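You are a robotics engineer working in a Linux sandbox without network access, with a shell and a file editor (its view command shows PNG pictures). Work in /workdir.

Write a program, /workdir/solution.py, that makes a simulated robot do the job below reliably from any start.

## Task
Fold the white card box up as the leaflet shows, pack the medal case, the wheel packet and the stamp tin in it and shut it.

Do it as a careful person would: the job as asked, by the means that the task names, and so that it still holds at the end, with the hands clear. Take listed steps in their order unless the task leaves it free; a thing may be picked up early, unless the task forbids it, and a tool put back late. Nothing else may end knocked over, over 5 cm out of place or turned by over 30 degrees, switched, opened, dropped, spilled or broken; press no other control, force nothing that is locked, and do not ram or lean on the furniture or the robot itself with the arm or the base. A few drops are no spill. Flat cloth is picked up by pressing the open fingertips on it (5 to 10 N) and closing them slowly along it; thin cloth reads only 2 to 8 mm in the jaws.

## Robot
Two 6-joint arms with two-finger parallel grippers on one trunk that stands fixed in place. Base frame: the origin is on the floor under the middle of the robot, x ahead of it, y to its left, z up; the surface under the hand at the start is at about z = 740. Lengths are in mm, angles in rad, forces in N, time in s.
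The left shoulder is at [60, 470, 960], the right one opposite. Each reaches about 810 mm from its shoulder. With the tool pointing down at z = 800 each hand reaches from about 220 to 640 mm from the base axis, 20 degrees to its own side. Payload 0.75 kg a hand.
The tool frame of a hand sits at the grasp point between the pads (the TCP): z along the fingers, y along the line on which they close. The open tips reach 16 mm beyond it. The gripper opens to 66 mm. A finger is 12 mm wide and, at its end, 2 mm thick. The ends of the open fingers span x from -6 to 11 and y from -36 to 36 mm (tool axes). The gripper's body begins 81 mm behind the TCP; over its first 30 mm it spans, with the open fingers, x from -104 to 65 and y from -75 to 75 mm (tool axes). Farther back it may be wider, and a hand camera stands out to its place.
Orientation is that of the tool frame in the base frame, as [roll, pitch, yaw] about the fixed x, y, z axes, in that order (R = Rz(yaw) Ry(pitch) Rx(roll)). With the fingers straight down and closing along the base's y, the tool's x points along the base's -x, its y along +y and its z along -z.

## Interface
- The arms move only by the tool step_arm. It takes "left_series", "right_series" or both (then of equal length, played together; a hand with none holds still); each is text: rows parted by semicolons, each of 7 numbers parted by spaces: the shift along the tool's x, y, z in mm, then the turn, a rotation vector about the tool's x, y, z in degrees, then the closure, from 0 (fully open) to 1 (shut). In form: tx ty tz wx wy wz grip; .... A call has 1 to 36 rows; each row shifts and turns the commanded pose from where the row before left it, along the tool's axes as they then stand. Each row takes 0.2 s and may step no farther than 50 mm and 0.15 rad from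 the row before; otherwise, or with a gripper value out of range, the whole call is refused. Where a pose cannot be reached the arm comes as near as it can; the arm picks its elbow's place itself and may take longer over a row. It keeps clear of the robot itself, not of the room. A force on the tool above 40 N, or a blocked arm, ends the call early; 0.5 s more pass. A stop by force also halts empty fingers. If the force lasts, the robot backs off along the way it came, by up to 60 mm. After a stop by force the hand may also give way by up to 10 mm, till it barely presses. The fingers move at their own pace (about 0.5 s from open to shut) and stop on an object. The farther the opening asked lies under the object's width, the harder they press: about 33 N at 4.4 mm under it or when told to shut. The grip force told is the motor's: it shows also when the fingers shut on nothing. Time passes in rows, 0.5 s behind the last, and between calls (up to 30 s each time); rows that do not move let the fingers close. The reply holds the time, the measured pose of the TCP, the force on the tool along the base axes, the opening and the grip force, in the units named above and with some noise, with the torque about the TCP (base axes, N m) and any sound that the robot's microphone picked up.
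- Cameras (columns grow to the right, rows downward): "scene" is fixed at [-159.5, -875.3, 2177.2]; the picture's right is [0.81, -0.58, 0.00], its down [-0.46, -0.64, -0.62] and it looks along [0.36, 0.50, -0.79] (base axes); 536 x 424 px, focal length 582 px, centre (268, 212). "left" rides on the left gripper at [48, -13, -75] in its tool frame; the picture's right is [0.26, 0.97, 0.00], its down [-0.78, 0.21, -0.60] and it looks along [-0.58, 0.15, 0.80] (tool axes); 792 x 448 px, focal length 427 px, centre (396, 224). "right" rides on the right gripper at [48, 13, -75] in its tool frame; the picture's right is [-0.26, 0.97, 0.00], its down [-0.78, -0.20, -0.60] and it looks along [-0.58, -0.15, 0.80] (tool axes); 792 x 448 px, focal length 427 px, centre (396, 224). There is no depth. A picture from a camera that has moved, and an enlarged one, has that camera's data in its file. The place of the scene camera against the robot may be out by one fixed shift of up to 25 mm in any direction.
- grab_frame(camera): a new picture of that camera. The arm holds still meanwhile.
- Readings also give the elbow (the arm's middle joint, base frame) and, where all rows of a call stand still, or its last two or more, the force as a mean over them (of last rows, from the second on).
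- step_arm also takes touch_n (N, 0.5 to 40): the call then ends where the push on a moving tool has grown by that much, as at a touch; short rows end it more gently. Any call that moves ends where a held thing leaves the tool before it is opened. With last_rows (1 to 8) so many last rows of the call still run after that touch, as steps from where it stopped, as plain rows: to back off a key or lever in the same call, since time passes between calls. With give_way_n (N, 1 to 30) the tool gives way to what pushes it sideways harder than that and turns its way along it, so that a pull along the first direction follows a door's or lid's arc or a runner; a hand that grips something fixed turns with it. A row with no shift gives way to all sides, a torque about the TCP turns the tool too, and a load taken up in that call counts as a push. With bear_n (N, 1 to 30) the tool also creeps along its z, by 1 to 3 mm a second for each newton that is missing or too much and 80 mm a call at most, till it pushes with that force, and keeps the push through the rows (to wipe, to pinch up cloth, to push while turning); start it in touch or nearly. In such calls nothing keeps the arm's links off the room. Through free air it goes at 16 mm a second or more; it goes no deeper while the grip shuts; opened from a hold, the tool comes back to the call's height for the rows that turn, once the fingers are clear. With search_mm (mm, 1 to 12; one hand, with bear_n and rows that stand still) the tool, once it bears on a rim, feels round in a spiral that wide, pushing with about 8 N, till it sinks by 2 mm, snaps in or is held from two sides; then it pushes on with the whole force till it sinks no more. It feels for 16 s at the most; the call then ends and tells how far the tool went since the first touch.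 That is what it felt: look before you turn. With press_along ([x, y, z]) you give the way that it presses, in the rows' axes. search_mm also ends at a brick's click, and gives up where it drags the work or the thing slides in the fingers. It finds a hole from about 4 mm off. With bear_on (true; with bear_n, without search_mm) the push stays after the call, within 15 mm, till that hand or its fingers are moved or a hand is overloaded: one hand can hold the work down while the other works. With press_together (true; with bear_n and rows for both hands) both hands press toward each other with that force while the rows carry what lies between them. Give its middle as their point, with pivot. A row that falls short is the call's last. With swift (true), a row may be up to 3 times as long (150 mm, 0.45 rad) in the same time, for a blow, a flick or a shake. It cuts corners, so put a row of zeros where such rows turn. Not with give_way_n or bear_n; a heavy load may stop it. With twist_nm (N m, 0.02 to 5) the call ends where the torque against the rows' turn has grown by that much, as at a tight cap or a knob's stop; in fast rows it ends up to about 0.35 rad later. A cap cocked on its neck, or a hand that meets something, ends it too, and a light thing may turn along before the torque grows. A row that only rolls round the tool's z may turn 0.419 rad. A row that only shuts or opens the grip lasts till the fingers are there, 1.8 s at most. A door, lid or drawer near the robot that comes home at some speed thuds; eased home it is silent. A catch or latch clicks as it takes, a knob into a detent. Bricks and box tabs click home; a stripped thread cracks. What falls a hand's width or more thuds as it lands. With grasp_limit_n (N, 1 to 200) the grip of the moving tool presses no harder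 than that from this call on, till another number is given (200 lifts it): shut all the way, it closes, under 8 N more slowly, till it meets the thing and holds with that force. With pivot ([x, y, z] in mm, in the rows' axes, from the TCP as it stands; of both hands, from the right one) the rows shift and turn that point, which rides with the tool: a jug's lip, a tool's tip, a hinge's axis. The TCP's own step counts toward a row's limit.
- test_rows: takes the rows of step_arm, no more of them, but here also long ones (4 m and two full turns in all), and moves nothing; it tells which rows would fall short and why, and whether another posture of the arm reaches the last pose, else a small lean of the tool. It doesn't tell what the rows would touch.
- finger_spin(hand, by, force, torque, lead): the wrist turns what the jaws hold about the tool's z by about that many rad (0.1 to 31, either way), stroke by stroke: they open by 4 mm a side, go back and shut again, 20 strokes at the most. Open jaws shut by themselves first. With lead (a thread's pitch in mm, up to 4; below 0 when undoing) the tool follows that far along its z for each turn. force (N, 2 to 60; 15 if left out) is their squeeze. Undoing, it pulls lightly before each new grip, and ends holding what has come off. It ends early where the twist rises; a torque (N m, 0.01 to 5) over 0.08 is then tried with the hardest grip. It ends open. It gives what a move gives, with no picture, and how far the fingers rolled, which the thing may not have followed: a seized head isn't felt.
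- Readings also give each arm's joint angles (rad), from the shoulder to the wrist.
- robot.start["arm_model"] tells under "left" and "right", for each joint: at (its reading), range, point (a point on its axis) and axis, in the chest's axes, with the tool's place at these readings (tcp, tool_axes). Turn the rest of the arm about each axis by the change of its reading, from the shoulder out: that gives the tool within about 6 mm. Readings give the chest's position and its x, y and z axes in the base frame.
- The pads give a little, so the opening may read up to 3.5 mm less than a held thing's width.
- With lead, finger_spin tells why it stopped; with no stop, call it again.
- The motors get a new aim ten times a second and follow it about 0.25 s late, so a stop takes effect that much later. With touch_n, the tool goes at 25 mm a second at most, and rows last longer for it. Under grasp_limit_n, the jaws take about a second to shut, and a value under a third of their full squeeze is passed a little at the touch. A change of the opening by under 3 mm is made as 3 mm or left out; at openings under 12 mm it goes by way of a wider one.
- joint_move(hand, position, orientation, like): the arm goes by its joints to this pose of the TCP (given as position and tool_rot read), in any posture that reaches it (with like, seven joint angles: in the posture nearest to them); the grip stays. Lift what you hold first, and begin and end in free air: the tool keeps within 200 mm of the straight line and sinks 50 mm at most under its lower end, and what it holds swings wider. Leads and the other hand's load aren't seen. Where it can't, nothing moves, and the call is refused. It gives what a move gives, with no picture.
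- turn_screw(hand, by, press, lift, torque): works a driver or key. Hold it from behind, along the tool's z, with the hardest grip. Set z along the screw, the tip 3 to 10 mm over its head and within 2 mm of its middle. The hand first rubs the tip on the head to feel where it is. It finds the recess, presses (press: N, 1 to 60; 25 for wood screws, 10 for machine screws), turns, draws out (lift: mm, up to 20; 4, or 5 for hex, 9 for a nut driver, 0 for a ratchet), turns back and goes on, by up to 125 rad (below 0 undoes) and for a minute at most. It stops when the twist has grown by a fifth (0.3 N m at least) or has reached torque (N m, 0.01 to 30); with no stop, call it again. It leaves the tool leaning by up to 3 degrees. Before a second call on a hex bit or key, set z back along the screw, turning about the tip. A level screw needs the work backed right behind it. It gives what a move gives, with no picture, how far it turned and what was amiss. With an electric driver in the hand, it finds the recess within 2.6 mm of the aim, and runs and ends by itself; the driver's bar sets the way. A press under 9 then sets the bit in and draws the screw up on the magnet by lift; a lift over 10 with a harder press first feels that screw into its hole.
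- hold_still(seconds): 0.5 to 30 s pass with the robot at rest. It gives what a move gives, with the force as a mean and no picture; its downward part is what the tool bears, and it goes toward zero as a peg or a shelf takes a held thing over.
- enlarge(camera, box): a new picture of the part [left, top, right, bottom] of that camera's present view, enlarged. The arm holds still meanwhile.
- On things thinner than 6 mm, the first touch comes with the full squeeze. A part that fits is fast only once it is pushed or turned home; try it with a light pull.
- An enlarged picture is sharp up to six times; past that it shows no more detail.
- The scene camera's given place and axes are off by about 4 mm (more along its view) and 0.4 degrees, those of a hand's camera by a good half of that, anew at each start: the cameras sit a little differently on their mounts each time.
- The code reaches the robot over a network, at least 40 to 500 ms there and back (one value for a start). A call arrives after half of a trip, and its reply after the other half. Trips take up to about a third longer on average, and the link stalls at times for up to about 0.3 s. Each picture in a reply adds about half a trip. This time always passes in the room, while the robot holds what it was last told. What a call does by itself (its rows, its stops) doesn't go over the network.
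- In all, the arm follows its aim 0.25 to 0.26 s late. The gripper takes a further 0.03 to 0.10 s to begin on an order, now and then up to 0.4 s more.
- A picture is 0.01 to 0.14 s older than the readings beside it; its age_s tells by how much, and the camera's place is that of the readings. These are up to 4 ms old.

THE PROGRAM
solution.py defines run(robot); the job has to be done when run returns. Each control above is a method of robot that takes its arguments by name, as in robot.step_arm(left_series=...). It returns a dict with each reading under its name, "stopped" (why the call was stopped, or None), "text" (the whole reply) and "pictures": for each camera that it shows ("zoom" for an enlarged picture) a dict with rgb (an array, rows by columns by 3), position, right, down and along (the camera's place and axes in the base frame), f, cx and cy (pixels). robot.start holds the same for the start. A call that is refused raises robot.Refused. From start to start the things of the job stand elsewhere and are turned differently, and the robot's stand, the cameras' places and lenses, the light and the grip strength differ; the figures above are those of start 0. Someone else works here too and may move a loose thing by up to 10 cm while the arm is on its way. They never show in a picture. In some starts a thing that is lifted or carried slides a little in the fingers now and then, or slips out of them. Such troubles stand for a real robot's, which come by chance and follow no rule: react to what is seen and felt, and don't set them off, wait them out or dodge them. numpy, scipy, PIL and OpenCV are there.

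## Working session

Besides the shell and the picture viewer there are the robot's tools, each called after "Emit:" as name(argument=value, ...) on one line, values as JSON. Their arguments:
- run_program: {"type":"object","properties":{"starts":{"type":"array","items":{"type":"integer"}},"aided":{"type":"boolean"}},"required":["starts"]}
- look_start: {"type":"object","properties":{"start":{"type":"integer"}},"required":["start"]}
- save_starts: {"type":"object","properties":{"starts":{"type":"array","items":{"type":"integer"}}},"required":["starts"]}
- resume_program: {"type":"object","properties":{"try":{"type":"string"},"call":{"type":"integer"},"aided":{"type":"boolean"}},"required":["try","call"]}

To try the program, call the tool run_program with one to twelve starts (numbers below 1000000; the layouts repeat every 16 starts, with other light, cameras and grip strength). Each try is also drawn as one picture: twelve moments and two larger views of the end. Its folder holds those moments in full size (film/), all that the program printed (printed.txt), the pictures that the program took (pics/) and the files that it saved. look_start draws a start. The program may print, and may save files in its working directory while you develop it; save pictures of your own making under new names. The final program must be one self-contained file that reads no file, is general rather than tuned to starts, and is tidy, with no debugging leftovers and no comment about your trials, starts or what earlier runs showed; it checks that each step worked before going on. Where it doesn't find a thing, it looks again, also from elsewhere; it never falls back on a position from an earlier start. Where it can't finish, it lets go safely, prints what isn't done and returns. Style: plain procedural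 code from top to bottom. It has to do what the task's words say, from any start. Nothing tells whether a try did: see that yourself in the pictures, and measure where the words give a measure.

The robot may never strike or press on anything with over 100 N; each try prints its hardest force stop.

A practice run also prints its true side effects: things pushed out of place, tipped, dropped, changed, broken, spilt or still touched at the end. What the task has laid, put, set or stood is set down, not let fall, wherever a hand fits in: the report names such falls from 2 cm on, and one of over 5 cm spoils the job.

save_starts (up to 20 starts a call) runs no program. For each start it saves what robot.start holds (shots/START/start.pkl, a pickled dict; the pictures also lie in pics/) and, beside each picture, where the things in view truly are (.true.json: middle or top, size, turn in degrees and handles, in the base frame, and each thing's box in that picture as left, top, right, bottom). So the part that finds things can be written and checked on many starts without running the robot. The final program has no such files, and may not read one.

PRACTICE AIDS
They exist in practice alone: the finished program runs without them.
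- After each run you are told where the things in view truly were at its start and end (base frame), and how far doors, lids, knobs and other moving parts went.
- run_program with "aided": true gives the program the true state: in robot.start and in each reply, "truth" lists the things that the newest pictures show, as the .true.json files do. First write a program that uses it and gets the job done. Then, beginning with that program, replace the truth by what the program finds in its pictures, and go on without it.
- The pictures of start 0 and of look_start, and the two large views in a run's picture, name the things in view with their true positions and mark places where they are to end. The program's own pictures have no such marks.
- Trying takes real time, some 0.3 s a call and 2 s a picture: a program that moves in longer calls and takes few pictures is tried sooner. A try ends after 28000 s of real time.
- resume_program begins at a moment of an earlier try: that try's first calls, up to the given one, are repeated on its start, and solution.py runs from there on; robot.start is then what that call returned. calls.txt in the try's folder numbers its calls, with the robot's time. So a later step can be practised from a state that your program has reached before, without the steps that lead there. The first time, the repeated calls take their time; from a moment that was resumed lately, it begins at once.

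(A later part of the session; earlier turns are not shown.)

```bash
cd /workdir; ls -R runs | head -50; cat runs/002*/calls.txt; head -c 3000 runs/002*/printed.txt; sed -i "s/if 'size' in t: print('    ',n,t\['centre'\],t\['size'\],t\['yaw'\],t\['foot_top_z'\])/if 'size' in t: print('    ',n,t.get('centre',t.get('top')),t['size'],t['yaw'],t.get('foot_top_z'))/" tools_truth.py; python3 tools_truth.py
```

```text
runs:
002_start15

runs/002_start15:
calls.txt
film
film.png
pics
printed.txt
solution.py

runs/002_start15/film:
00_0s.png
01_0s.png
02_0s.png
03_0s.png
04_0s.png
05_0s.png
06_3s.png
07_3s.png
08_3s.png
09_3s.png
10_3s.png
11_3s.png

runs/002_start15/pics:
000_left.json
000_left.png
000_right.json
000_right.png
000_scene.json
000_scene.png
001_zoom.json
001_zoom.png
002_zoom.json
002_zoom.png
003_zoom.json
003_zoom.png
004_zoom.json
004_zoom.png
005_zoom.json
005_zoom.png
006_zoom.json
006_zoom.png
1 0.2 s enlarge
2 0.6 s enlarge
3 1.0 s enlarge
4 1.4 s enlarge
5 1.8 s enlarge
6 2.2 s enlarge
7 3.3 s step_arm
2.68 times; it has an f, cx and cy of its own
{'position': array([ -91.4,  -46.3, 2063.7]), 'right': array([ 0.0941, -0.9956,  0.    ]), 'down': array([-0.9139, -0.0864, -0.3966]), 'along': array([ 0.3949,  0.0373, -0.918 ]), 'f': 1300.8, 'cx': 330.5, 'cy': 138.3, 'age_s': 0.13, 'rgb': (424, 536, 3)}
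clock: 3.3
left_position: [335.3, 108.3, 1045.2]
left_tool_rot: [3.124, -0.012, 3.138]
left_ft_force: [-4.9, 4.8, -4.9]
left_ft_torque: [-0.15, -0.19, 0.03]
left_opening: 66.0
left_finger_force: 0.1
left_joint angles: [0.92, 0.353, 0.0, 1.138, 0.0, 1.672, 0.916]
left_elbow: [157.0, 343.1, 1221.1]
right_position: [326.3, -134.1, 1045.4]
right_tool_rot: [-3.129, -0.009, -3.138]
right_ft_force: [4.1, 5.0, 1.9]
right_ft_torque: [-0.2, 0.19, -0.03]
right_opening: 66.0
right_finger_force: 0.1
right_joint angles: [0.901, 0.25, 0.0, 1.29, 0.0, 1.618, 0.895]
right_elbow: [141.9, -366.9, 1236.1]
left joints allow a turn about the tool's z of: [3.84, -2.094]
chest position: [0.0, -0.0, 960.0]
chest axes: [[1.0, 0.0, 0.0], [0.0, 1.0, 0.0], [0.0, 0.0, 1.0]] dict_keys([]) dict_keys(['stopped', 'text', 'clock', 'left_position', 'left_tool_rot', 'left_ft_force', 'left_ft_torque', 'left_opening', 'left_finger_force', 'left_joint angles', 'left_elbow', 'right_position', 'right_tool_rot', 'right_ft_force', 'right_ft_torque', 'right_opening', 'right_finger_force', 'right_joint angles', 'right_elbow', "left joints allow a turn about the tool's z of", 'chest position', 'chest axes', 'truth', 'pictures'])
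[{'name': 'white card box', 'centre': [417.0, 15.0, 741.0], 'size': [173.0, 163.0, 3.0], 'yaw': 21.0, 'tilt': 0, 'foot_top_z': [740.0, 743.0]}, {'name': 'medal case', 'centre': [570.0, -329.0, 750.0], 'size': [54.0, 54.0, 20.0], 'yaw': -107.0, 'tilt': 0, 'foot_top_z': [740.0, 760.0]}, {'name': 'white card box inside', 'top': [416.0, 17.0, 743.0], 'size': [146.0, 126.0], 'yaw': 21.0}, {'name': 'wheel packet', 'centre': [283.0, 394.0, 750.0], 'size': [95.0, 40.0, 20.0], 'yaw': -119.0, 'tilt': 0, 'foot_top_z': [740.0, 760.0]}, {'name': 'stamp tin', 'centre': [459.0, -278.0, 749.0], 'size': [75.0, 46.0, 18.0], 'yaw': -36.0, 'tilt': 0, 'foot_top_z': [740.0, 758.0]}, {'name': 'white card box left front ear', 'centre': [353.0, -125.0, 741.0], 'handles': [[370.0, -143.0, 741.0]], 'moves': 'turns', 'axis': [-0.93, -0.36, 0.0], 'pivot': [342.0, -98.0, 741.0], 'now': -0.0, 'shut_open': [90.0, 0.0]}, {'name': 'white card box back wall', 'centre': [379.0, 114.0, 741.0], 'moves': 'turns', 'axis': [0.93, 0.36, 0.0], 'pivot': [388.0, 91.0, 741.0], 'now': -0.0, 'shut_open': [90.0, 0.0]}, {'name': 'white card box left back ear', 'centre': [276.0, 73.0, 741.0], 'handles': [[278.0, 96.0, 741.0]], 'moves': 'turns', 'axis': [0.93, 0.36, 0.0], 'pivot': [285.0, 48.0, 741.0], 'now': 0.0, 'shut_open': [90.0, 0.0]}, {'name': 'white card box lid', 'centre': [342.0, 207.0, 741.0], 'moves': 'turns', 'axis': [0.93, 0.36, 0.0], 'pivot': [370.0, 136.0, 741.0], 'now': 0.0, 'shut_open': [90.0, 0.0]}, {'nam0 L [282.3, 57.0, 1052.2] R [411.8, -269.3, 1036.3] sh [60.0, 470.0, 0.0] [-0.1, -0.2, 960.1] cam [-159.5 -875.3 2177.2] 582.5 427.4
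     white card box [442.0, -85.0, 741.0] [173.0, 163.0, 3.0] 19.0 [740.0, 743.0]
     medal case [433.0, -365.0, 750.0] [54.0, 54.0, 20.0] 126.0 [740.0, 760.0]
     wheel packet [363.0, 377.0, 750.0] [95.0, 40.0, 20.0] -149.0 [740.0, 760.0]
     stamp tin [539.0, -335.0, 749.0] [75.0, 46.0, 18.0] -153.0 [740.0, 758.0]
1 L [325.5, 262.7, 1070.7] R [348.5, -55.1, 1030.4] sh [60.0, 470.0, 0.0] [0.0, -0.1, 960.0] cam [ -65.8 1092.1 1536.2] 582.5 427.4
     white card box [512.0, 189.0, 741.0] [173.0, 163.0, 3.0] 9.0 [740.0, 743.0]
     medal case [432.0, -158.0, 750.0] [54.0, 54.0, 20.0] -52.0 [740.0, 760.0]
     white card box inside [512.0, 191.0, 743.0] [146.0, 126.0] 9.0 None
     wheel packet [333.0, 485.0, 750.0] [95.0, 40.0, 20.0] 73.0 [740.0, 760.0]
     stamp tin [598.0, -265.0, 749.0] [75.0, 46.0, 18.0] -85.0 [740.0, 758.0]
2 L [337.6, 102.1, 1028.4] R [363.6, -203.9, 1001.5] sh [60.0, 470.0, 0.0] [0.1, 0.1, 960.0] cam [ 163.9 -656.9 1410.2] 552.2 427.4
     white card box [414.0, -88.0, 741.0] [173.0, 163.0, 3.0] -7.0 [740.0, 743.0]
     medal case [407.0, -317.0, 750.0] [54.0, 54.0, 20.0] -31.0 [740.0, 760.0]
     white card box inside [414.0, -86.0, 743.0] [146.0, 126.0] -7.0 None
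     wheel packet [445.0, 371.0, 750.0] [95.0, 40.0, 20.0] 53.0 [740.0, 760.0]
     stamp tin [566.0, -305.0, 749.0] [75.0, 46.0, 18.0] -22.0 [740.0, 758.0]
3 L [350.3, 28.2, 973.0] R [422.2, -374.8, 989.9] sh [60.0, 470.0, 0.0] [0.0, -0.1, 960.0] cam [ 192.2 1300.4 1805.5] 582.5 427.4
     white card box [440.0, -101.0, 741.0] [173.0, 163.0, 3.0] -5.0 [740.0, 743.0]
     medal case [295.0, -312.0, 750.0] [54.0, 54.0, 20.0] 61.0 [740.0, 760.0]
     white card box inside [440.0, -99.0, 743.0] [146.0, 126.0] -5.0 None
     wheel packet [620.0, 256.0, 750.0] [95.0, 40.0, 20.0] -31.0 [740.0, 760.0]
     stamp tin [438.0, -396.0, 749.0] [75.0, 46.0, 18.0] 29.0 [740.0, 758.0]
4 L [327.2, 133.4, 1043.2] R [326.1, -134.0, 1059.0] sh [60.0, 470.0, 0.0] [-0.2, 0.0, 960.0] cam [  430.5 -1023.5  1524.8] 582.5 427.4
     white card box [408.0, 31.0, 741.0] [173.0, 163.0, 3.0] 29.0 [740.0, 743.0]
     medal case [399.0, -229.0, 750.0] [54.0, 54.0, 20.0] -80.0 [740.0, 760.0]
     white card box inside [407.0, 32.0, 743.0] [146.0, 126.0] 29.0 None
     wheel packet [389.0, 464.0, 750.0] [95.0, 40.0, 20.0] -15.0 [740.0, 760.0]
     stamp tin [528.0, -261.0, 749.0] [75.0, 46.0, 18.0] 75.0 [740.0, 758.0]
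5 L [368.3, 197.1, 1014.1] R [393.5, -134.4, 968.5] sh [60.0, 470.0, 0.0] [0.1, -0.1, 959.9] cam [-333.6  775.2 2245.1] 582.5 427.4
     white card box [413.0, 124.0, 741.0] [173.0, 163.0, 3.0] 34.0 [740.0, 743.0]
     medal case [284.0, -183.0, 750.0] [54.0, 54.0, 20.0] -1.0 [740.0, 760.0]
     white card box inside [412.0, 125.0, 743.0] [146.0, 126.0] 34.0 None
     wheel packet [446.0, 453.0, 750.0] [95.0, 40.0, 20.0] 131.0 [740.0, 760.0]
     stamp tin [378.0, -250.0, 749.0] [75.0, 46.0, 18.0] -82.0 [740.0, 758.0]
6 L [347.8, 53.3, 1005.5] R [388.1, -277.1, 973.0] sh [60.0, 470.0, 0.0] [0.1, 0.1, 960.2] cam [  110.7 -1071.   1620.6] 582.5 427.4
     white card box [419.0, -78.0, 741.0] [173.0, 163.0, 3.0] -4.0 [740.0, 743.0]
     medal case [338.0, -354.0, 750.0] [54.0, 54.0, 20.0] -72.0 [740.0, 760.0]
     white card box inside [420.0, -76.0, 743.0] [146.0, 126.0] -4.0 None
     wheel packet [406.0, 296.0, 750.0] [95.0, 40.0, 20.0] -54.0 [740.0, 760.0]
     stamp tin [500.0, -464.0, 749.0] [75.0, 46.0, 18.0] -7.0 [740.0, 758.0]
7 L [346.5, 60.8, 965.5] R [432.2, -381.8, 1039.7] sh [60.0, 470.0, 0.0] [-0.1, 0.1, 960.1] cam [ -206.5 -1148.4  1997.9] 582.5 427.4
     white card box [413.0, -3.0, 741.0] [173.0, 163.0, 3.0] -165.0 [740.0, 743.0]
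     medal case [308.0, -363.0, 750.0] [54.0, 54.0, 20.0] -111.0 [740.0, 760.0]
     white card box inside [413.0, -5.0, 743.0] [146.0, 126.0] -165.0 None
     wheel packet [431.0, 272.0, 750.0] [95.0, 40.0, 20.0] -121.0 [740.0, 760.0]
     stamp tin [405.0, -373.0, 749.0] [75.0, 46.0, 18.0] -21.0 [740.0, 758.0]
8 L [470.4, 292.3, 972.1] R [346.1, -61.5, 1004.8] sh [60.0, 470.0, 0.0] [-0.1, 0.1, 959.9] cam [-438.3 -372.  2163.9] 582.5 427.4
     white card box [486.0, 73.0, 741.0] [173.0, 163.0, 3.0] -24.0 [740.0, 743.0]
     medal case [356.0, -184.0, 750.0] [54.0, 54.0, 20.0] 7.0 [740.0, 760.0]
     white card box inside [487.0, 75.0, 743.0] [146.0, 126.0] -24.0 None
     wheel packet [602.0, 519.0, 750.0] [95.0, 40.0, 20.0] -13.0 [740.0, 760.0]
     stamp tin [310.0, -88.0, 749.0] [75.0, 46.0, 18.0] 178.0 [740.0, 758.0]
9 L [387.8, 149.6, 945.6] R [360.3, -209.8, 1009.4] sh [60.0, 470.0, 0.0] [0.0, 0.2, 960.1] cam [ 173.8  855.6 1756.2] 582.5 427.4
     white card box [392.0, 58.0, 741.0] [173.0, 163.0, 3.0] -157.0 [740.0, 743.0]
     medal case [289.0, -206.0, 750.0] [54.0, 54.0, 20.0] -75.0 [740.0, 760.0]
     white card box inside [393.0, 57.0, 743.0] [146.0, 126.0] -157.0 None
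     wheel packet [321.0, 336.0, 750.0] [95.0, 40.0, 20.0] 149.0 [740.0, 760.0]
     stamp tin [478.0, -373.0, 749.0] [75.0, 46.0, 18.0] -79.0 [740.0, 758.0]
10 L [282.4, -46.7, 942.2] R [273.0, -361.8, 1064.8] sh [60.0, 470.0, 0.0] [-0.1, 0.0, 960.0] cam [ 433.3  677.1 1382.9] 452.7 427.4
     white card box [337.0, -177.0, 741.0] [173.0, 163.0, 3.0] 9.0 [740.0, 743.0]
     medal case [289.0, -449.0, 750.0] [54.0, 54.0, 20.0] 124.0 [740.0, 760.0]
     white card box inside [337.0, -175.0, 743.0] [146.0, 126.0] 9.0 None
     wheel packet [391.0, 255.0, 750.0] [95.0, 40.0, 20.0] -37.0 [740.0, 760.0]
     stamp tin [468.0, -453.0, 749.0] [75.0, 46.0, 18.0] 127.0 [740.0, 758.0]
11 L [349.6, 41.2, 1019.9] R [434.9, -366.7, 999.6] sh [60.0, 470.0, 0.0] [0.0, -0.1, 959.9] cam [-154.2  822.  1593.7] 582.5 427.4
     white card box [351.0, -140.0, 741.0] [173.0, 163.0, 3.0] -17.0 [740.0, 743.0]
     medal case [337.0, -452.0, 750.0] [54.0, 54.0, 20.0] 166.0 [740.0, 760.0]
     white card box inside [352.0, -138.0, 743.0] [146.0, 126.0] -17.0 None
     wheel packet [502.0, 256.0, 750.0] [95.0, 40.0, 20.0] 18.0 [740.0, 760.0]
     stamp tin [608.0, -363.0, 749.0] [75.0, 46.0, 18.0] -2.0 [740.0, 758.0]
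12 L [286.9, -15.7, 943.3] R [367.1, -433.0, 978.7] sh [60.0, 470.0, 0.0] [-0.0, 0.1, 960.0] cam [-393.7  880.1 2004.6] 582.5 427.4
     white card box [360.0, -125.0, 741.0] [173.0, 163.0, 3.0] 0.0 [740.0, 743.0]
     medal case [279.0, -531.0, 750.0] [54.0, 54.0, 20.0] 83.0 [740.0, 760.0]
     white card box inside [360.0, -124.0, 743.0] [146.0, 126.0] 0.0 None
     wheel packet [421.0, 268.0, 750.0] [95.0, 40.0, 20.0] -180.0 [740.0, 760.0]
     stamp tin [290.0, -427.0, 749.0] [75.0, 46.0, 18.0] 32.0 [740.0, 758.0]
13 L [286.9, -5.7, 990.7] R [302.9, -326.2, 1026.8] sh [60.0, 470.0, 0.0] [-0.2, -0.1, 959.9] cam [-522.7 1095.3 1839.7] 582.5 427.4
     white card box [376.0, -172.0, 741.0] [173.0, 163.0, 3.0] 5.0 [740.0, 743.0]
     medal case [518.0, -361.0, 750.0] [54.0, 54.0, 20.0] 62.0 [740.0, 760.0]
     white card box inside [376.0, -170.0, 743.0] [146.0, 126.0] 5.0 None
     wheel packet [274.0, 363.0, 750.0] [95.0, 40.0, 20.0] -178.0 [740.0, 760.0]
     stamp tin [433.0, -456.0, 749.0] [75.0, 46.0, 18.0] 171.0 [740.0, 758.0]
14 L [287.9, 14.9, 1071.3] R [368.8, -367.4, 985.5] sh [60.0, 470.0, 0.0] [-0.0, -0.1, 960.0] cam [ -88.  -908.1 2257.8] 582.5 427.4
     white card box [439.0, -120.0, 741.0] [173.0, 163.0, 3.0] 22.0 [740.0, 743.0]
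     medal case [420.0, -405.0, 750.0] [54.0, 54.0, 20.0] 86.0 [740.0, 760.0]
     white card box inside [438.0, -118.0, 743.0] [146.0, 126.0] 22.0 None
     wheel packet [534.0, 377.0, 750.0] [95.0, 40.0, 20.0] -125.0 [740.0, 760.0]
     stamp tin [279.0, -345.0, 749.0] [75.0, 46.0, 18.0] -63.0 [740.0, 758.0]
15 L [336.0, 107.2, 1037.3] R [326.1, -134.4, 1045.7] sh [60.0, 470.0, 0.0] [0.0, -0.0, 960.0] cam [ -91.4  -46.3 2063.7] 582.5 427.4
     white card box [417.0, 15.0, 741.0] [173.0, 163.0, 3.0] 21.0 [740.0, 743.0]
     medal case [570.0, -329.0, 750.0] [54.0, 54.0, 20.0] -107.0 [740.0, 760.0]
     white card box inside [416.0, 17.0, 743.0] [146.0, 126.0] 21.0 None
     wheel packet [283.0, 394.0, 750.0] [95.0, 40.0, 20.0] -119.0 [740.0, 760.0]
     stamp tin [459.0, -278.0, 749.0] [75.0, 46.0, 18.0] -36.0 [740.0, 758.0]
```

```bash
cd /workdir; python3 -c "
from PIL import Image
W=Image.new('RGB',(536*3,424*2))
for i in range(6):
    W.paste(Image.open(f'runs/002_start15/pics/00{i+1}_zoom.png'),((i%3)*536,(i//3)*424))
W.save(f'pics/z.png')
"
```

```text
(no output)
```

View /workdir/pics/z.png

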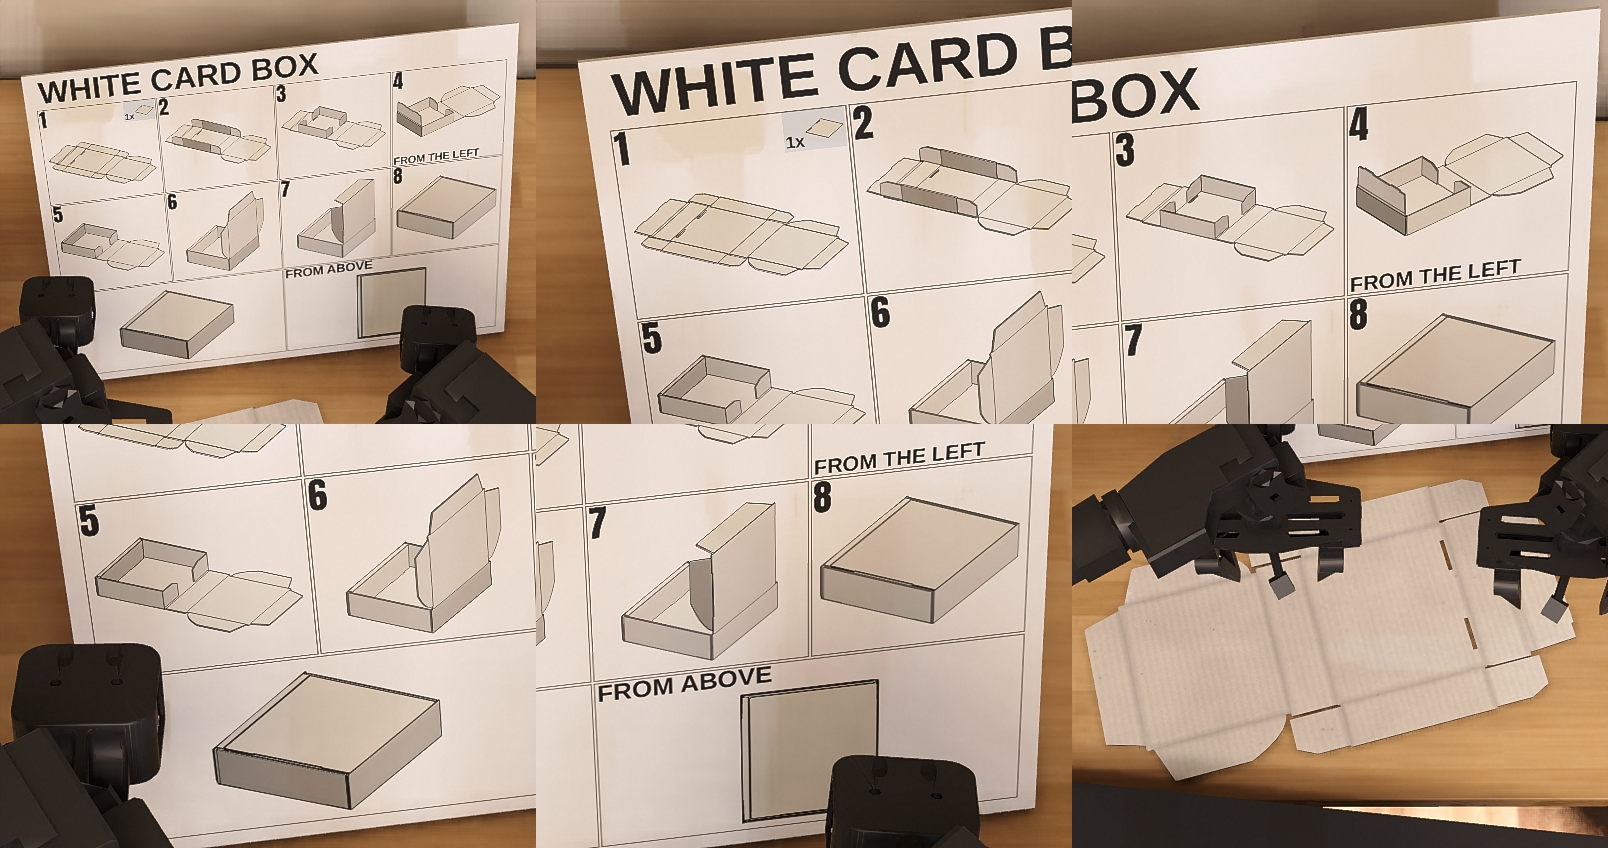

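View /workdir/runs/002_start15/film.png

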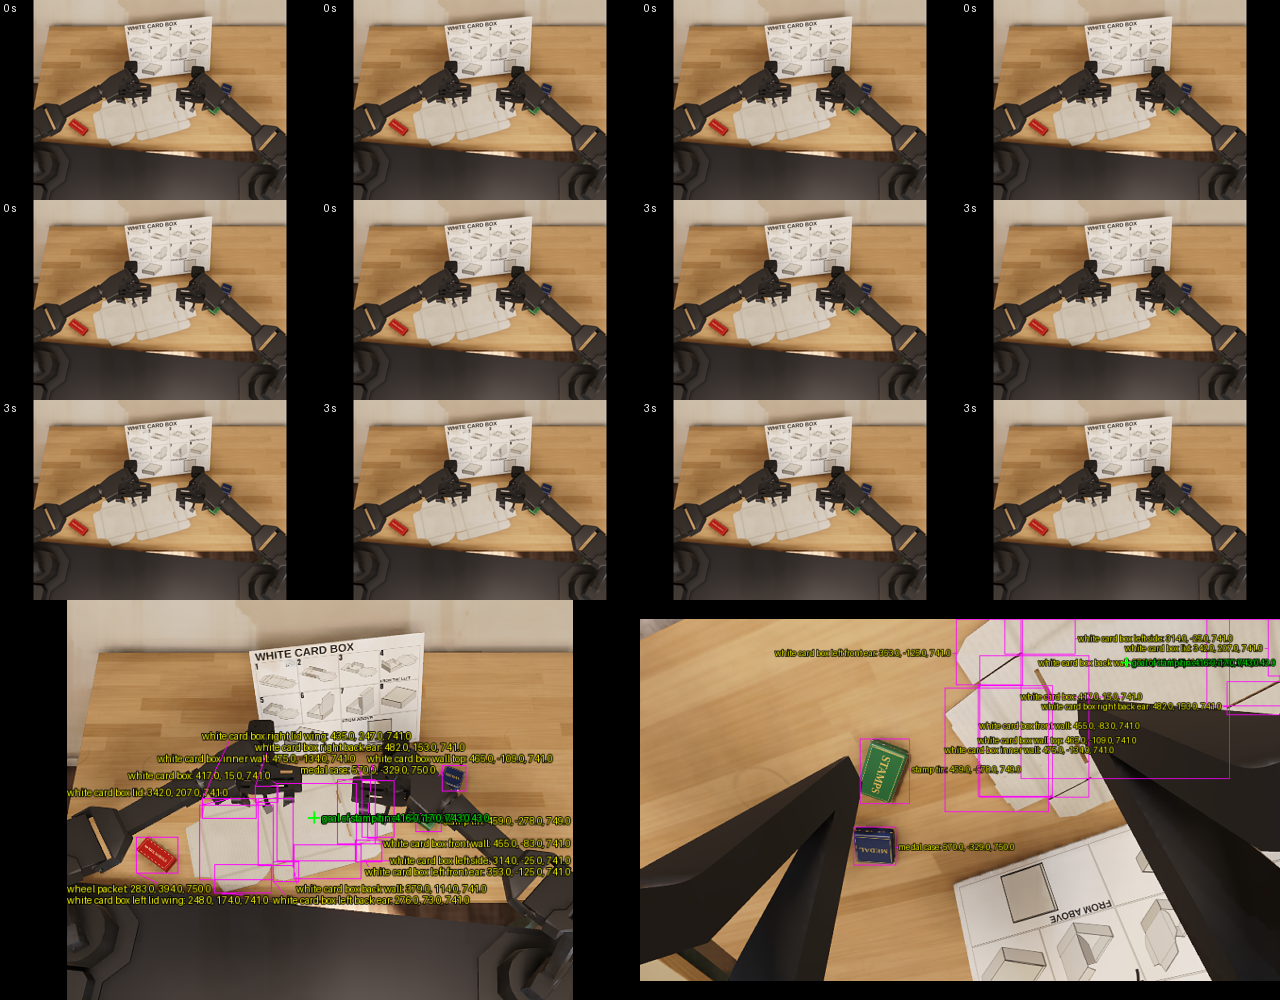

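```bash
mkdir -p /workdir/dev && cd /workdir/dev
cat > lib0.py <<'E'
import numpy as np, cv2, pickle, time
from scipy.spatial.transform import Rotation as Rot
np.set_printoptions(precision=1, suppress=True, linewidth=200)
def rv(v): return Rot.from_rotvec(v).as_matrix()
def logr(R): return Rot.from_matrix(R).as_rotvec()
def unit(v): v=np.asarray(v,float); return v/np.linalg.norm(v)
def frame(z,y):
    z=unit(z); y=np.asarray(y,float); y=unit(y-z*(y@z)); return np.column_stack([np.cross(y,z),y,z])
def pose(r,h): return np.array(r[h+'_position'],float), Rot.from_euler('xyz',r[h+'_tool_rot']).as_matrix()
def rows_to(p0,R0,p1,R1,g,step=30,ang=0.12,n=None):
    w=logr(R0.T@R1)
    if n is None: n=max(1,int(np.ceil(max(np.linalg.norm(p1-p0)/step,np.linalg.norm(w)/ang))))
    out=[]
    for i in range(n):
        R=R0@rv(w*i/n)
        out.append(np.r_[R.T@(p1-p0)/n,np.degrees(w/n),g])
    return out
def txt(rows): return '; '.join(' '.join('%.3f'%x for x in r) for r in rows)
E
cat > mk.sh <<'E'
#!/bin/bash
cd /workdir/dev; cat "$@" > ../solution.py; python3 -m py_compile ../solution.py
E
chmod +x mk.sh
cat > e1.py <<'E'
def run(robot):
    r=robot.start
    def show(tag,r,h='left'):
        p,R=pose(r,h); print(tag,r['clock'],p,np.degrees(logr(R@D.T)),r[h+'_ft_force'],r['stopped'])
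    D=frame([0,0,-1],[0,1,0])
    t=time.time()
    show('s',r)
    for i in range(3):
        r=robot.step_arm(left_series='0 0 0 0 0 0 0'); show('zero',r)
    for i in range(8):
        r=robot.step_arm(left_series='0 1 0 0 0 0 0'); show('y+1',r)
    for i in range(8):
        r=robot.step_arm(left_series='0 -1 0 0 0 0 0'); show('y-1',r)
    for i in range(8):
        r=robot.step_arm(left_series='0 0 2 0 0 0 0'); show('z+2',r)
    for i in range(8):
        r=robot.step_arm(left_series='0 0 -2 0 0 0 0'); show('z-2',r)
    for i in range(3):
        r=robot.step_arm(left_series='0 0 40 0 0 0 0;0 0 40 0 0 0 0'); show('z+80',r)
        r=robot.hold_still(seconds=1); show('hold',r)
        r=robot.step_arm(left_series='0 0 -40 0 0 0 0;0 0 -40 0 0 0 0'); show('z-80',r)
    print(time.time()-t)
    a=rows_to(*pose(r,'left'),np.array([330,420,1000.]),D,0,n=14)
    b=rows_to(*pose(r,'right'),np.array([330,-420,1000.]),D,0,n=14)
    r=robot.step_arm(left_series=txt(a),right_series=txt(b)); show('away',r); show('away',r,'right')
    print(r['text'])
    print(robot.test_rows(left_series='-600 0 0 0 0 0 0')['text'])
    r=robot.grab_frame(camera='scene'); print(r.keys())
    P=[r['pictures']['scene']]
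    for x in (120,200,280):
        for y in (165,240):
            r=robot.enlarge(camera='scene',box=[x,y,x+100,y+80]); P.append(r['pictures']['zoom'])
    pickle.dump(P,open('zooms.pkl','wb'))
    print(time.time()-t)
E
./mk.sh lib0.py e1.py
```

```text
(no output)
```

Emit:
run_program(starts=[15])

```text
start 15: the program ran to its end; ended at 53 s after 53 calls; force stops 0; side effects: none; picture: runs/003_start15/film.png
truly, at the start (base frame, mm): white card box middle [417.0, 15.0, 741.0], turned 21.0 degrees; medal case middle [570.0, -329.0, 750.0], turned -107.0 degrees; white card box inside top [416.0, 17.0, 743.0], turned 21.0 degrees; wheel packet middle [283.0, 394.0, 750.0], turned -119.0 degrees; stamp tin middle [459.0, -278.0, 749.0], turned -36.0 degrees; white card box back wall middle [379.0, 114.0, 741.0], turned to -0.0 degrees (shut 90.0, open 0.0); white card box left back ear middle [276.0, 73.0, 741.0], turned to 0.0 degrees (shut 90.0, open 0.0); white card box left front ear middle [353.0, -125.0, 741.0], turned to -0.0 degrees (shut 90.0, open 0.0); white card box lid middle [342.0, 207.0, 741.0], turned to 0.0 degrees (shut 90.0, open 0.0); white card box left lid wing middle [248.0, 174.0, 741.0], turned to 0.0 degrees (shut 90.0, open 0.0); white card box left side middle [314.0, -25.0, 741.0], turned to 0.0 degrees (shut 90.0, open 0.0); white card box front wall middle [455.0, -83.0, 741.0], turned to -0.0 degrees (shut 90.0, open 0.0); white card box right back ear middle [482.0, 153.0, 741.0], turned to 0.0 degrees (shut 90.0, open 0.0); white card box wall top middle [465.0, -109.0, 741.0], turned to -0.0 degrees (shut 90.0, open 0.0); white card box inner wall middle [475.0, -134.0, 741.0], turned to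 0.0 degrees (shut 90.0, open 0.0); white card box right lid wing middle [435.0, 247.0, 741.0], turned to 0.0 degrees (shut 90.0, open 0.0)
truly, at the end (base frame, mm): white card box middle [417.0, 15.0, 741.0], turned 21.0 degrees; medal case middle [570.0, -329.0, 750.0], turned -107.0 degrees; white card box inside top [416.0, 17.0, 743.0], turned 21.0 degrees; wheel packet middle [283.0, 394.0, 750.0], turned -119.0 degrees; stamp tin middle [459.0, -278.0, 749.0], turned -36.0 degrees; white card box lid flap middle [308.0, 297.0, 741.0], turned to 0.0 degrees (shut 90.0, open 0.0); white card box right lid wing middle [435.0, 247.0, 741.0], turned to 0.0 degrees (shut 90.0, open 0.0); white card box lid middle [342.0, 207.0, 741.0], turned to 0.0 degrees (shut 90.0, open 0.0); white card box left lid wing middle [248.0, 174.0, 741.0], turned to 0.0 degrees (shut 90.0, open 0.0); white card box left front ear middle [353.0, -125.0, 741.0], turned to -0.0 degrees (shut 90.0, open 0.0); white card box right back ear middle [482.0, 153.0, 741.0], turned to 0.0 degrees (shut 90.0, open 0.0); white card box back wall middle [379.0, 114.0, 741.0], turned to -0.0 degrees (shut 90.0, open 0.0); white card box inner wall middle [475.0, -134.0, 741.0], turned to 0.0 degrees (shut 90.0, open 0.0); white card box wall top middle [465.0, -109.0, 741.0], turned to -0.0 degrees (shut 90.0, open 0.0); white card box left back ear middle [276.0, 73.0, 741.0], turned to 0.0 degrees (shut 90.0, open 0.0); white card box front wall middle [455.0, -83.0, 741.0], turned to -0.0 degrees (shut 90.0, open 0.0)
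truly, parts that move: white card box back wall turns from 90 (shut) to 0 (open) degrees: -0 at the start, -0 to -0 on the way, -0 at the end; white card box left back ear turns from 90 (shut) to 0 (open) degrees: 0 at the start, 0 to 0 on the way, 0 at the end; white card box left front ear turns from 90 (shut) to 0 (open) degrees: -0 at the start, -0 to -0 on the way, -0 at the end; white card box lid turns from 90 (shut) to 0 (open) degrees: 0 at the start, 0 to 0 on the way, 0 at the end; white card box left lid wing turns from 90 (shut) to 0 (open) degrees: 0 at the start, 0 to 0 on the way, 0 at the end; white card box left side turns from 90 (shut) to 0 (open) degrees: 0 at the start, 0 to 0 on the way, 0 at the end; white card box front wall turns from 90 (shut) to 0 (open) degrees: -0 at the start, -0 to -0 on the way, -0 at the end; white card box right back ear turns from 90 (shut) to 0 (open) degrees: 0 at the start, 0 to 0 on the way, 0 at the end
.5, -0.6, 3.3] None
z+2 26.2 [ 337.6  107.3 1027.6] [ 0.3  0.2 -0.2] [1.0, -0.3, 3.7] None
z-2 27.2 [ 337.3  107.8 1026.4] [ 0.6  0.4 -0.2] [-7.2, 9.1, -4.6] None
z-2 28.1 [ 337.   107.9 1027.5] [ 0.7  0.4 -0.2] [-6.8, 9.6, -3.9] None
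z-2 29.1 [ 336.8  108.1 1027.8] [ 0.7  0.5 -0.2] [-6.6, 8.6, -4.5] None
z-2 30.1 [ 336.5  108.9 1028.1] [ 0.9  0.6 -0.2] [-5.6, 6.3, -4.9] None
z-2 31.0 [ 336.5  108.8 1031.7] [ 0.9  0.6 -0.2] [-5.3, 6.7, -4.3] None
z-2 32.0 [ 336.5  108.9 1033.7] [ 0.9  0.6 -0.2] [-5.0, 6.1, -3.6] None
z-2 33.0 [ 336.3  109.2 1034.2] [ 1.   0.7 -0.2] [-1.2, 3.0, -3.3] None
z-2 33.9 [ 335.9  109.2 1035.5] [ 1.   0.7 -0.2] [-3.8, 5.6, -5.0] None
z+80 35.2 [337.4 106.9 964.2] [ 0.4  0.2 -0.2] [-0.7, 0.3, 3.7] None
hold 36.9 [337.3 106.6 963.4] [ 0.3  0.2 -0.2] [0.7, -0.6, 3.7] None
z-80 38.1 [ 336.3  104.7 1030.7] [ 1.4  1.  -0.2] [-0.5, 1.3, -3.6] None
z+80 39.3 [335.7 107.8 962.5] [ 0.7  0.5 -0.2] [2.7, -2.9, 3.3] None
hold 41.0 [335.7 107.4 961.8] [ 0.6  0.4 -0.2] [2.4, -3.3, 3.6] None
z-80 42.2 [ 336.4  107.2 1028.7] [ 1.8  1.3 -0.2] [1.1, -3.1, -4.8] None
z+80 43.4 [333.1 108.  962.8] [ 0.6  0.4 -0.2] [1.3, -2.7, 3.6] None
hold 45.1 [333.2 108.2 961.6] [ 0.6  0.3 -0.2] [2.9, -2.7, 3.3] None
z-80 46.3 [ 334.3  110.1 1028.8] [ 1.7  1.2 -0.1] [1.1, -2.6, -4.7] None
23.723212480545044
away 49.9 [ 333.1  415.6 1001.6] [-1.2 -0.4  0.1] [8.2, -1.8, 1.4] None
away 49.9 [ 329.7 -421.3  998.1] [ 0.1  0.5 -0. ] [7.9, 0.8, 2.2] None
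clock: 49.9
left_position: [333.1, 415.6, 1001.6]
left_tool_rot: [-3.12, 0.007, -3.14]
left_ft_force: [8.2, -1.8, 1.4]
left_ft_torque: [0.16, 0.23, -0.03]
left_opening: 66.0
left_finger_force: 0.1
left_joint angles: [0.183, -0.251, 0.0, 2.037, 0.021, 1.346, 0.18]
left_elbow: [42.8, 473.0, 1265.0]
right_position: [329.7, -421.3, 998.1]
right_tool_rot: [3.14, -0.009, -3.142]
right_ft_force: [7.9, 0.8, 2.2]
right_ft_torque: [-0.13, 0.21, -0.01]
right_opening: 66.0
right_finger_force: 0.0
right_joint angles: [0.176, -0.25, 0.0, 2.049, 0.003, 1.353, 0.175]
right_elbow: [44.0, -472.9, 1265.1]
left joints allow a turn about the tool's z of: [3.142, -2.793]
right joints allow a turn about the tool's z of: [2.793, -3.142]
chest position: [0.0, -0.0, 960.0]
chest axes: [[1.0, 0.0, 0.0], [0.0, 1.0, 0.0], [0.0, 0.0, 1.0]]
left hand would fall short: row 1 (row 1: the arm is stretched; short by 321.0 mm and 0.0 rad; no clear posture reaches the last pose from here)
dict_keys(['stopped', 'text', 'taken', 'pictures'])
28.508216857910156
```

```bash
cd /workdir; head -30 runs/003*/printed.txt; ls runs/003*; cat > dev/rect.py <<'E'
import numpy as np,cv2,pickle
P=pickle.load(open('/workdir/runs/003_start15/zooms.pkl','rb'))
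a=np.radians(21.3);c=np.array([417,15,743.])
S=3
Y,X=np.meshgrid(np.arange(345,-205,-1/S),np.arange(155,-155,-1/S))
W=np.stack([c[0]+X*np.cos(a)-Y*np.sin(a),c[1]+X*np.sin(a)+Y*np.cos(a),0*X+c[2]],-1)
out=np.zeros(X.shape+(3,),np.uint8)
for p in P:
    d=W-p['position'];z=d@p['along'];u=p['cx']+p['f']*(d@p['right'])/z-.5;v=p['cy']+p['f']*(d@p['down'])/z-.5
    im=cv2.remap(p['rgb'],u.astype('f4'),v.astype('f4'),cv2.INTER_CUBIC)
    m=(u>2)&(v>2)&(u<p['rgb'].shape[1]-3)&(v<p['rgb'].shape[0]-3)
    out[m]=im[m]
cv2.imwrite('/workdir/pics/rect.png',out[...,::-1])
E
python3 dev/rect.py
```

```text
s 0.0 [ 336.   107.2 1037.3] [ 0.8  0.5 -0.2] [0.1, 0.0, 0.1] None
zero 0.9 [ 336.   107.2 1037.3] [ 0.8  0.5 -0.2] [2.1, -3.0, 2.1] None
zero 1.9 [ 336.   107.2 1037.3] [ 0.8  0.5 -0.2] [2.5, -1.9, 1.7] None
zero 2.9 [ 336.   107.2 1037.3] [ 0.8  0.5 -0.2] [1.5, -2.4, 1.9] None
y+1 3.9 [ 336.   107.2 1037.3] [ 0.8  0.5 -0.2] [2.3, -2.4, 0.9] None
y+1 4.8 [ 335.9  107.6 1036.9] [ 0.9  0.6 -0.2] [4.8, -6.0, 2.9] None
y+1 5.8 [ 336.7  109.  1035.8] [ 1.   0.7 -0.2] [5.7, -8.3, 4.7] None
y+1 6.8 [ 336.3  108.9 1035.3] [ 1.1  0.8 -0.2] [6.1, -9.4, 3.6] None
y+1 7.7 [ 337.   110.1 1034.8] [ 1.2  0.8 -0.2] [6.9, -9.7, 3.7] None
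y+1 8.7 [ 337.   110.1 1034.8] [ 1.2  0.8 -0.2] [6.7, -9.2, 4.0] None
y+1 9.7 [ 337.   111.7 1031.3] [ 1.5  1.1 -0.2] [9.3, -11.3, 2.9] None
y+1 10.6 [ 336.7  113.4 1031.1] [ 1.5  1.1 -0.2] [9.7, -12.9, 2.6] None
y-1 11.6 [ 336.7  113.5 1031.1] [ 1.5  1.1 -0.2] [4.1, -6.4, 0.5] None
y-1 12.6 [ 336.8  113.2 1031.5] [ 1.5  1.1 -0.2] [-0.7, 1.6, -3.4] None
y-1 13.6 [ 337.2  113.2 1031.9] [ 1.4  1.  -0.2] [-0.6, 1.9, -4.9] None
y-1 14.5 [ 337.1  112.4 1033. ] [ 1.3  0.9 -0.2] [-2.9, 4.1, -3.5] None
y-1 15.5 [ 337.9  111.5 1035.9] [ 1.   0.7 -0.2] [-4.6, 6.7, -4.9] None
y-1 16.4 [ 337.1  110.1 1037. ] [ 0.8  0.6 -0.2] [-4.7, 7.3, -3.4] None
y-1 17.4 [ 336.4  109.2 1038.4] [ 0.7  0.5 -0.2] [-5.5, 8.0, -6.3] None
y-1 18.4 [ 336.8  108.9 1039.5] [ 0.6  0.4 -0.2] [-6.8, 9.0, -5.3] None
z+2 19.4 [ 336.8  108.9 1039.5] [ 0.6  0.4 -0.2] [-2.9, 3.8, 0.4] None
z+2 20.3 [ 337.5  107.9 1038.5] [ 0.4  0.2 -0.2] [0.8, -1.2, 3.5] None
z+2 21.3 [ 337.6  108.3 1035.6] [ 0.4  0.3 -0.2] [1.2, -1.2, 4.0] None
z+2 22.3 [ 337.6  107.6 1033.5] [ 0.3  0.2 -0.2] [1.3, -0.4, 3.9] None
z+2 23.2 [ 337.2  107.7 1032.2] [ 0.4  0.2 -0.2] [1.4, -1.1, 3.1] None
z+2 24.2 [ 337.5  107.6 1030.6] [ 0.4  0.2 -0.2] [1.3, -1.7, 3.0] None
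z+2 25.2 [ 337.6  107.4 1029.4] [ 0.3  0.2 -0.2] [0.5, -0.6, 3.3] None
z+2 26.2 [ 337.6  107.3 1027.6] [ 0.3  0.2 -0.2] [1.0, -0.3, 3.7] None
z-2 27.2 [ 337.3  107.8 1026.4] [ 0.6  0.4 -0.2] [-7.2, 9.1, -4.6] None
z-2 28.1 [ 337.   107.9 1027.5] [ 0.7  0.4 -0.2] [-6.8, 9.6, -3.9] None
calls.txt
film
film.png
pics
printed.txt
solution.py
zooms.pkl
```

View /workdir/pics/rect.png

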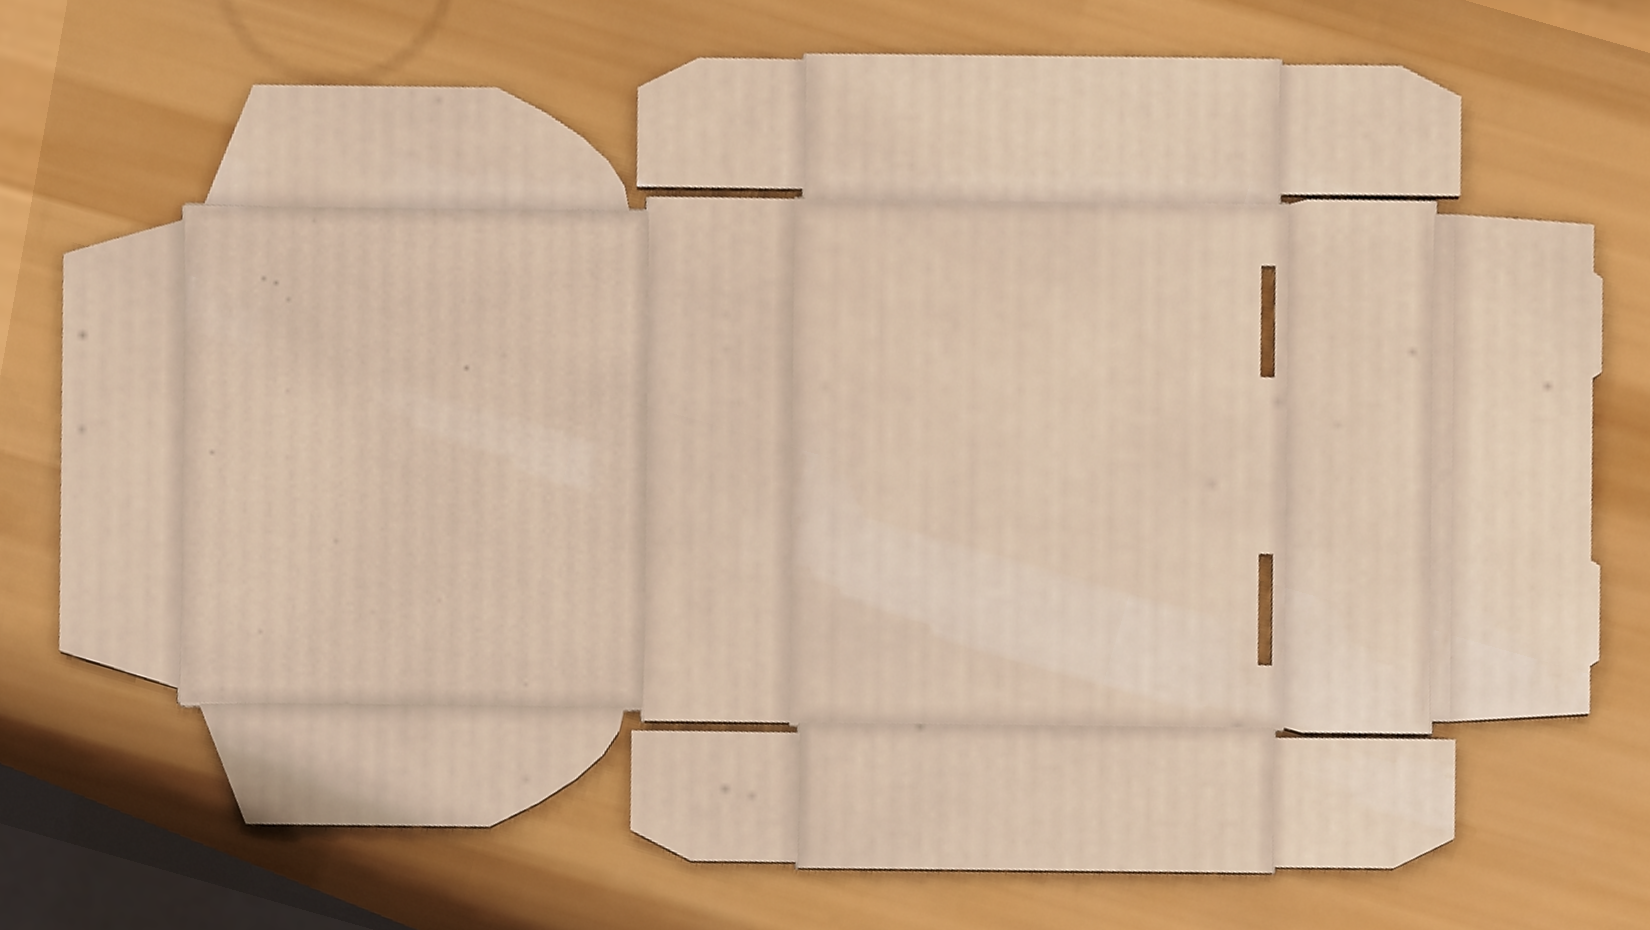

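```bash
cd /workdir; cat > dev/outl.py <<'E'
import numpy as np,cv2
im=cv2.imread('/workdir/pics/rect.png').astype('f4')
M=cv2.getRotationMatrix2D((1038,464),0.62,1)
im=cv2.warpAffine(im,M,im.shape[1::-1],flags=cv2.INTER_CUBIC)
b=cv2.GaussianBlur(im[...,0],(0,0),1)
m=(b>115).astype('u1')
cs,_=cv2.findContours(m,cv2.RETR_LIST,cv2.CHAIN_APPROX_NONE)
for c in cs:
    if len(c)>100:
        a=cv2.approxPolyDP(c,1.6,True)[:,0]
        print([(round((464-v)/3/1.0,1).item(),round((1038-u)/3/1.0,1).item()) for u,v in a])
g=im.mean(2)
pr=g[350:540].mean(0); 
from scipy.signal import find_peaks
print([(1038-u)/3 for u in find_peaks(-cv2.GaussianBlur(pr[None],(0,0),2)[0],prominence=5)[0]])
for a,b in ((850,1200),(250,550)):
  pr=g[:,a:b].mean(1); print([(464-u)/3 for u in find_peaks(-cv2.GaussianBlur(pr[None],(0,0),2)[0],prominence=4)[0]])
for a,b in ((90,170),(760,850)):
  pr=g[a:b].mean(0); print([(1038-u)/3 for u in find_peaks(-cv2.GaussianBlur(pr[None],(0,0),2)[0],prominence=5)[0]])
E
python3 dev/outl.py
cat > dev/piv.py <<'E'
import json,numpy as np,collections
A=collections.defaultdict(list)
for s in range(16):
    T={}
    for c in ['scene','left','right']:
        for t in json.load(open(f'/workdir/shots/{s}/pics/000_{c}.true.json'))['things']: T[t['name']]=t
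    b=T['white card box']
    c0=np.array(b['centre'][:2])
    P=[(np.array(t['pivot'][:2])-c0) for n,t in T.items() if 'pivot' in t and n.split('box ')[1] in('lid','lid flap','back wall')]+[-(np.array(t['pivot'][:2])-c0) for n,t in T.items() if 'pivot' in t and n.split('box ')[1] in('front wall','inner wall','wall top')]
    y=np.sum(P,0);a=np.arctan2(-y[0],y[1]);R=np.array([[np.cos(a),np.sin(a)],[-np.sin(a),np.cos(a)]])
    for n,t in T.items():
        if 'pivot' in t: A[n].append(np.r_[R@(np.array(t['pivot'][:2])-c0),R@(np.array(t['centre'][:2])-c0)])
for n in sorted(A): print(n,len(A[n]),np.round(np.mean(A[n],0),1),np.round(np.std(A[n],0),1))
E
python3 dev/piv.py
```

```text
[(-28.7, -74.3), (-29.3, -78.7), (-66.3, -78.3), (-66.3, -74.3), (-65.7, -73.7), (-29.3, -73.7)]
[(67.3, -74.0), (67.3, -77.7), (64.7, -78.7), (30.3, -78.7), (29.7, -78.0), (29.7, -74.3), (30.7, -73.3), (66.7, -73.3)]
[(81.7, -184.3), (84.7, -144.0), (84.7, -132.0), (89.0, -131.3), (89.3, -90.3), (87.3, -82.7), (87.7, -80.0), (89.0, -79.3), (91.0, -80.0), (91.0, -137.3), (91.7, -139.7), (124.0, -139.7), (134.0, -119.7), (134.0, -80.0), (136.0, -79.0), (136.3, 55.7), (136.0, 79.3), (134.0, 80.3), (134.3, 114.7), (124.3, 134.7), (91.7, 135.0), (91.3, 80.0), (88.3, 79.3), (87.3, 82.7), (87.7, 130.7), (87.3, 131.3), (84.0, 131.3), (83.3, 132.0), (83.3, 137.0), (84.0, 137.7), (91.0, 139.0), (99.3, 144.3), (107.3, 153.0), (115.3, 165.3), (123.7, 181.7), (123.7, 263.0), (84.7, 278.3), (83.7, 279.3), (83.7, 285.0), (83.0, 286.0), (78.7, 286.0), (77.7, 287.3), (70.0, 315.3), (66.3, 325.7), (-65.0, 325.7), (-67.0, 321.0), (-77.0, 286.7), (-79.3, 285.7), (-81.3, 286.0), (-83.3, 284.7), (-83.3, 279.0), (-84.3, 278.0), (-110.3, 267.3), (-108.7, 264.3), (-110.7, 259.3), (-109.7, 256.7), (-114.0, 254.3), (-114.7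, 252.3), (-112.3, 250.0), (-114.0, 247.7), (-117.0, 246.0), (-117.3, 243.7), (-116.0, 241.3), (-121.0, 238.0), (-122.0, 244.0), (-122.3, 181.3), (-114.3, 165.3), (-106.3, 153.0), (-98.0, 144.0), (-89.7, 138.7), (-84.0, 137.7), (-83.0, 132.3), (-84.0, 131.3), (-87.0, 131.0), (-86.7, 82.3), (-87.7, 81.7), (-88.3, 79.0), (-90.3, 79.3), (-90.7, 134.7), (-123.0, 134.7), (-133.0, 114.7), (-133.0, 80.0), (-135.0, 79.0), (-135.3, -79.3), (-133.3, -80.3), (-133.0, -120.3), (-123.0, -140.0), (-90.3, -140.0), (-90.3, -80.3), (-88.3, -79.7), (-87.7, -82.3), (-86.7, -83.0), (-88.3, -88.7), (-88.3, -131.7), (-84.0, -132.3), (-83.7, -146.3), (-80.7, -184.7), (-65.3, -184.7), (-63.0, -187.7), (-32.3, -187.7), (-29.3, -184.3), (30.7, -184.3), (33.0, -187.3), (64.0, -187.3), (66.3, -184.3)]
[np.float64(327.0), np.float64(285.3333333333333), np.float64(210.0), np.float64(131.33333333333334), np.float64(82.66666666666667), np.float64(-39.666666666666664), np.float64(-83.0), np.float64(-130.33333333333334), np.float64(-186.0)]
[np.float64(137.33333333333334), np.float64(86.66666666666667), np.float64(-87.66666666666667), np.float64(-136.0)]
[np.float64(125.0), np.float64(82.66666666666667), np.float64(-82.66666666666667), np.float64(-124.0)]
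[np.float64(323.0), np.float64(194.66666666666666), np.float64(136.33333333333334), np.float64(97.0), np.float64(79.0), np.float64(-79.33333333333333), np.float64(-141.0)]
[np.float64(136.0), np.float64(78.33333333333333), np.float64(-79.0), np.float64(-141.33333333333334)]
white card box back wall 16 [1.000e-01 8.180e+01 1.000e-01 1.058e+02] [0.4 0.5 0.4 0.5]
white card box front wall 15 [ 1.000e-01 -8.150e+01  1.000e-01 -1.057e+02] [0.4 0.4 0.4 0.4]
white card box inner wall 14 [ 2.000e-01 -1.363e+02  1.000e-01 -1.600e+02] [0.3 0.5 0.3 0.4]
white card box left back ear 16 [-111.2   78.3 -110.4  105.1] [0.5 0.4 0.4 0.4]
white card box left front ear 13 [-111.1  -78.1 -110.3 -107.5] [0.5 0.4 0.3 0.4]
white card box left lid wing 13 [ -81.9  206.5 -100.2  209.5] [0.5 0.5 0.5 0.5]
white card box left side 15 [-8.650e+01  1.000e-01 -1.106e+02 -1.000e-01] [0.4 0.4 0.4 0.4]
white card box lid 14 [1.000e-01 1.297e+02 1.000e-01 2.065e+02] [0.4 0.5 0.5 0.3]
white card box lid flap 11 [1.000e-01 2.828e+02 1.000e-01 3.024e+02] [0.4 0.4 0.4 0.5]
white card box right back ear 10 [111.2  78.1 110.5 105. ] [0.5 0.4 0.4 0.4]
white card box right front ear 5 [ 111.4  -78.3  110.5 -107.5] [0.3 0.3 0.2 0.6]
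white card box right lid wing 13 [ 81.9 206.3 100.6 209.4] [0.3 0.3 0.3 0.5]
white card box right side 7 [ 8.670e+01 -1.000e-01  1.108e+02 -3.000e-01] [0.3 0.3 0.3 0.5]
white card box wall top 15 [ 1.000e-01 -1.295e+02  1.000e-01 -1.332e+02] [0.4 0.4 0.4 0.4]
```

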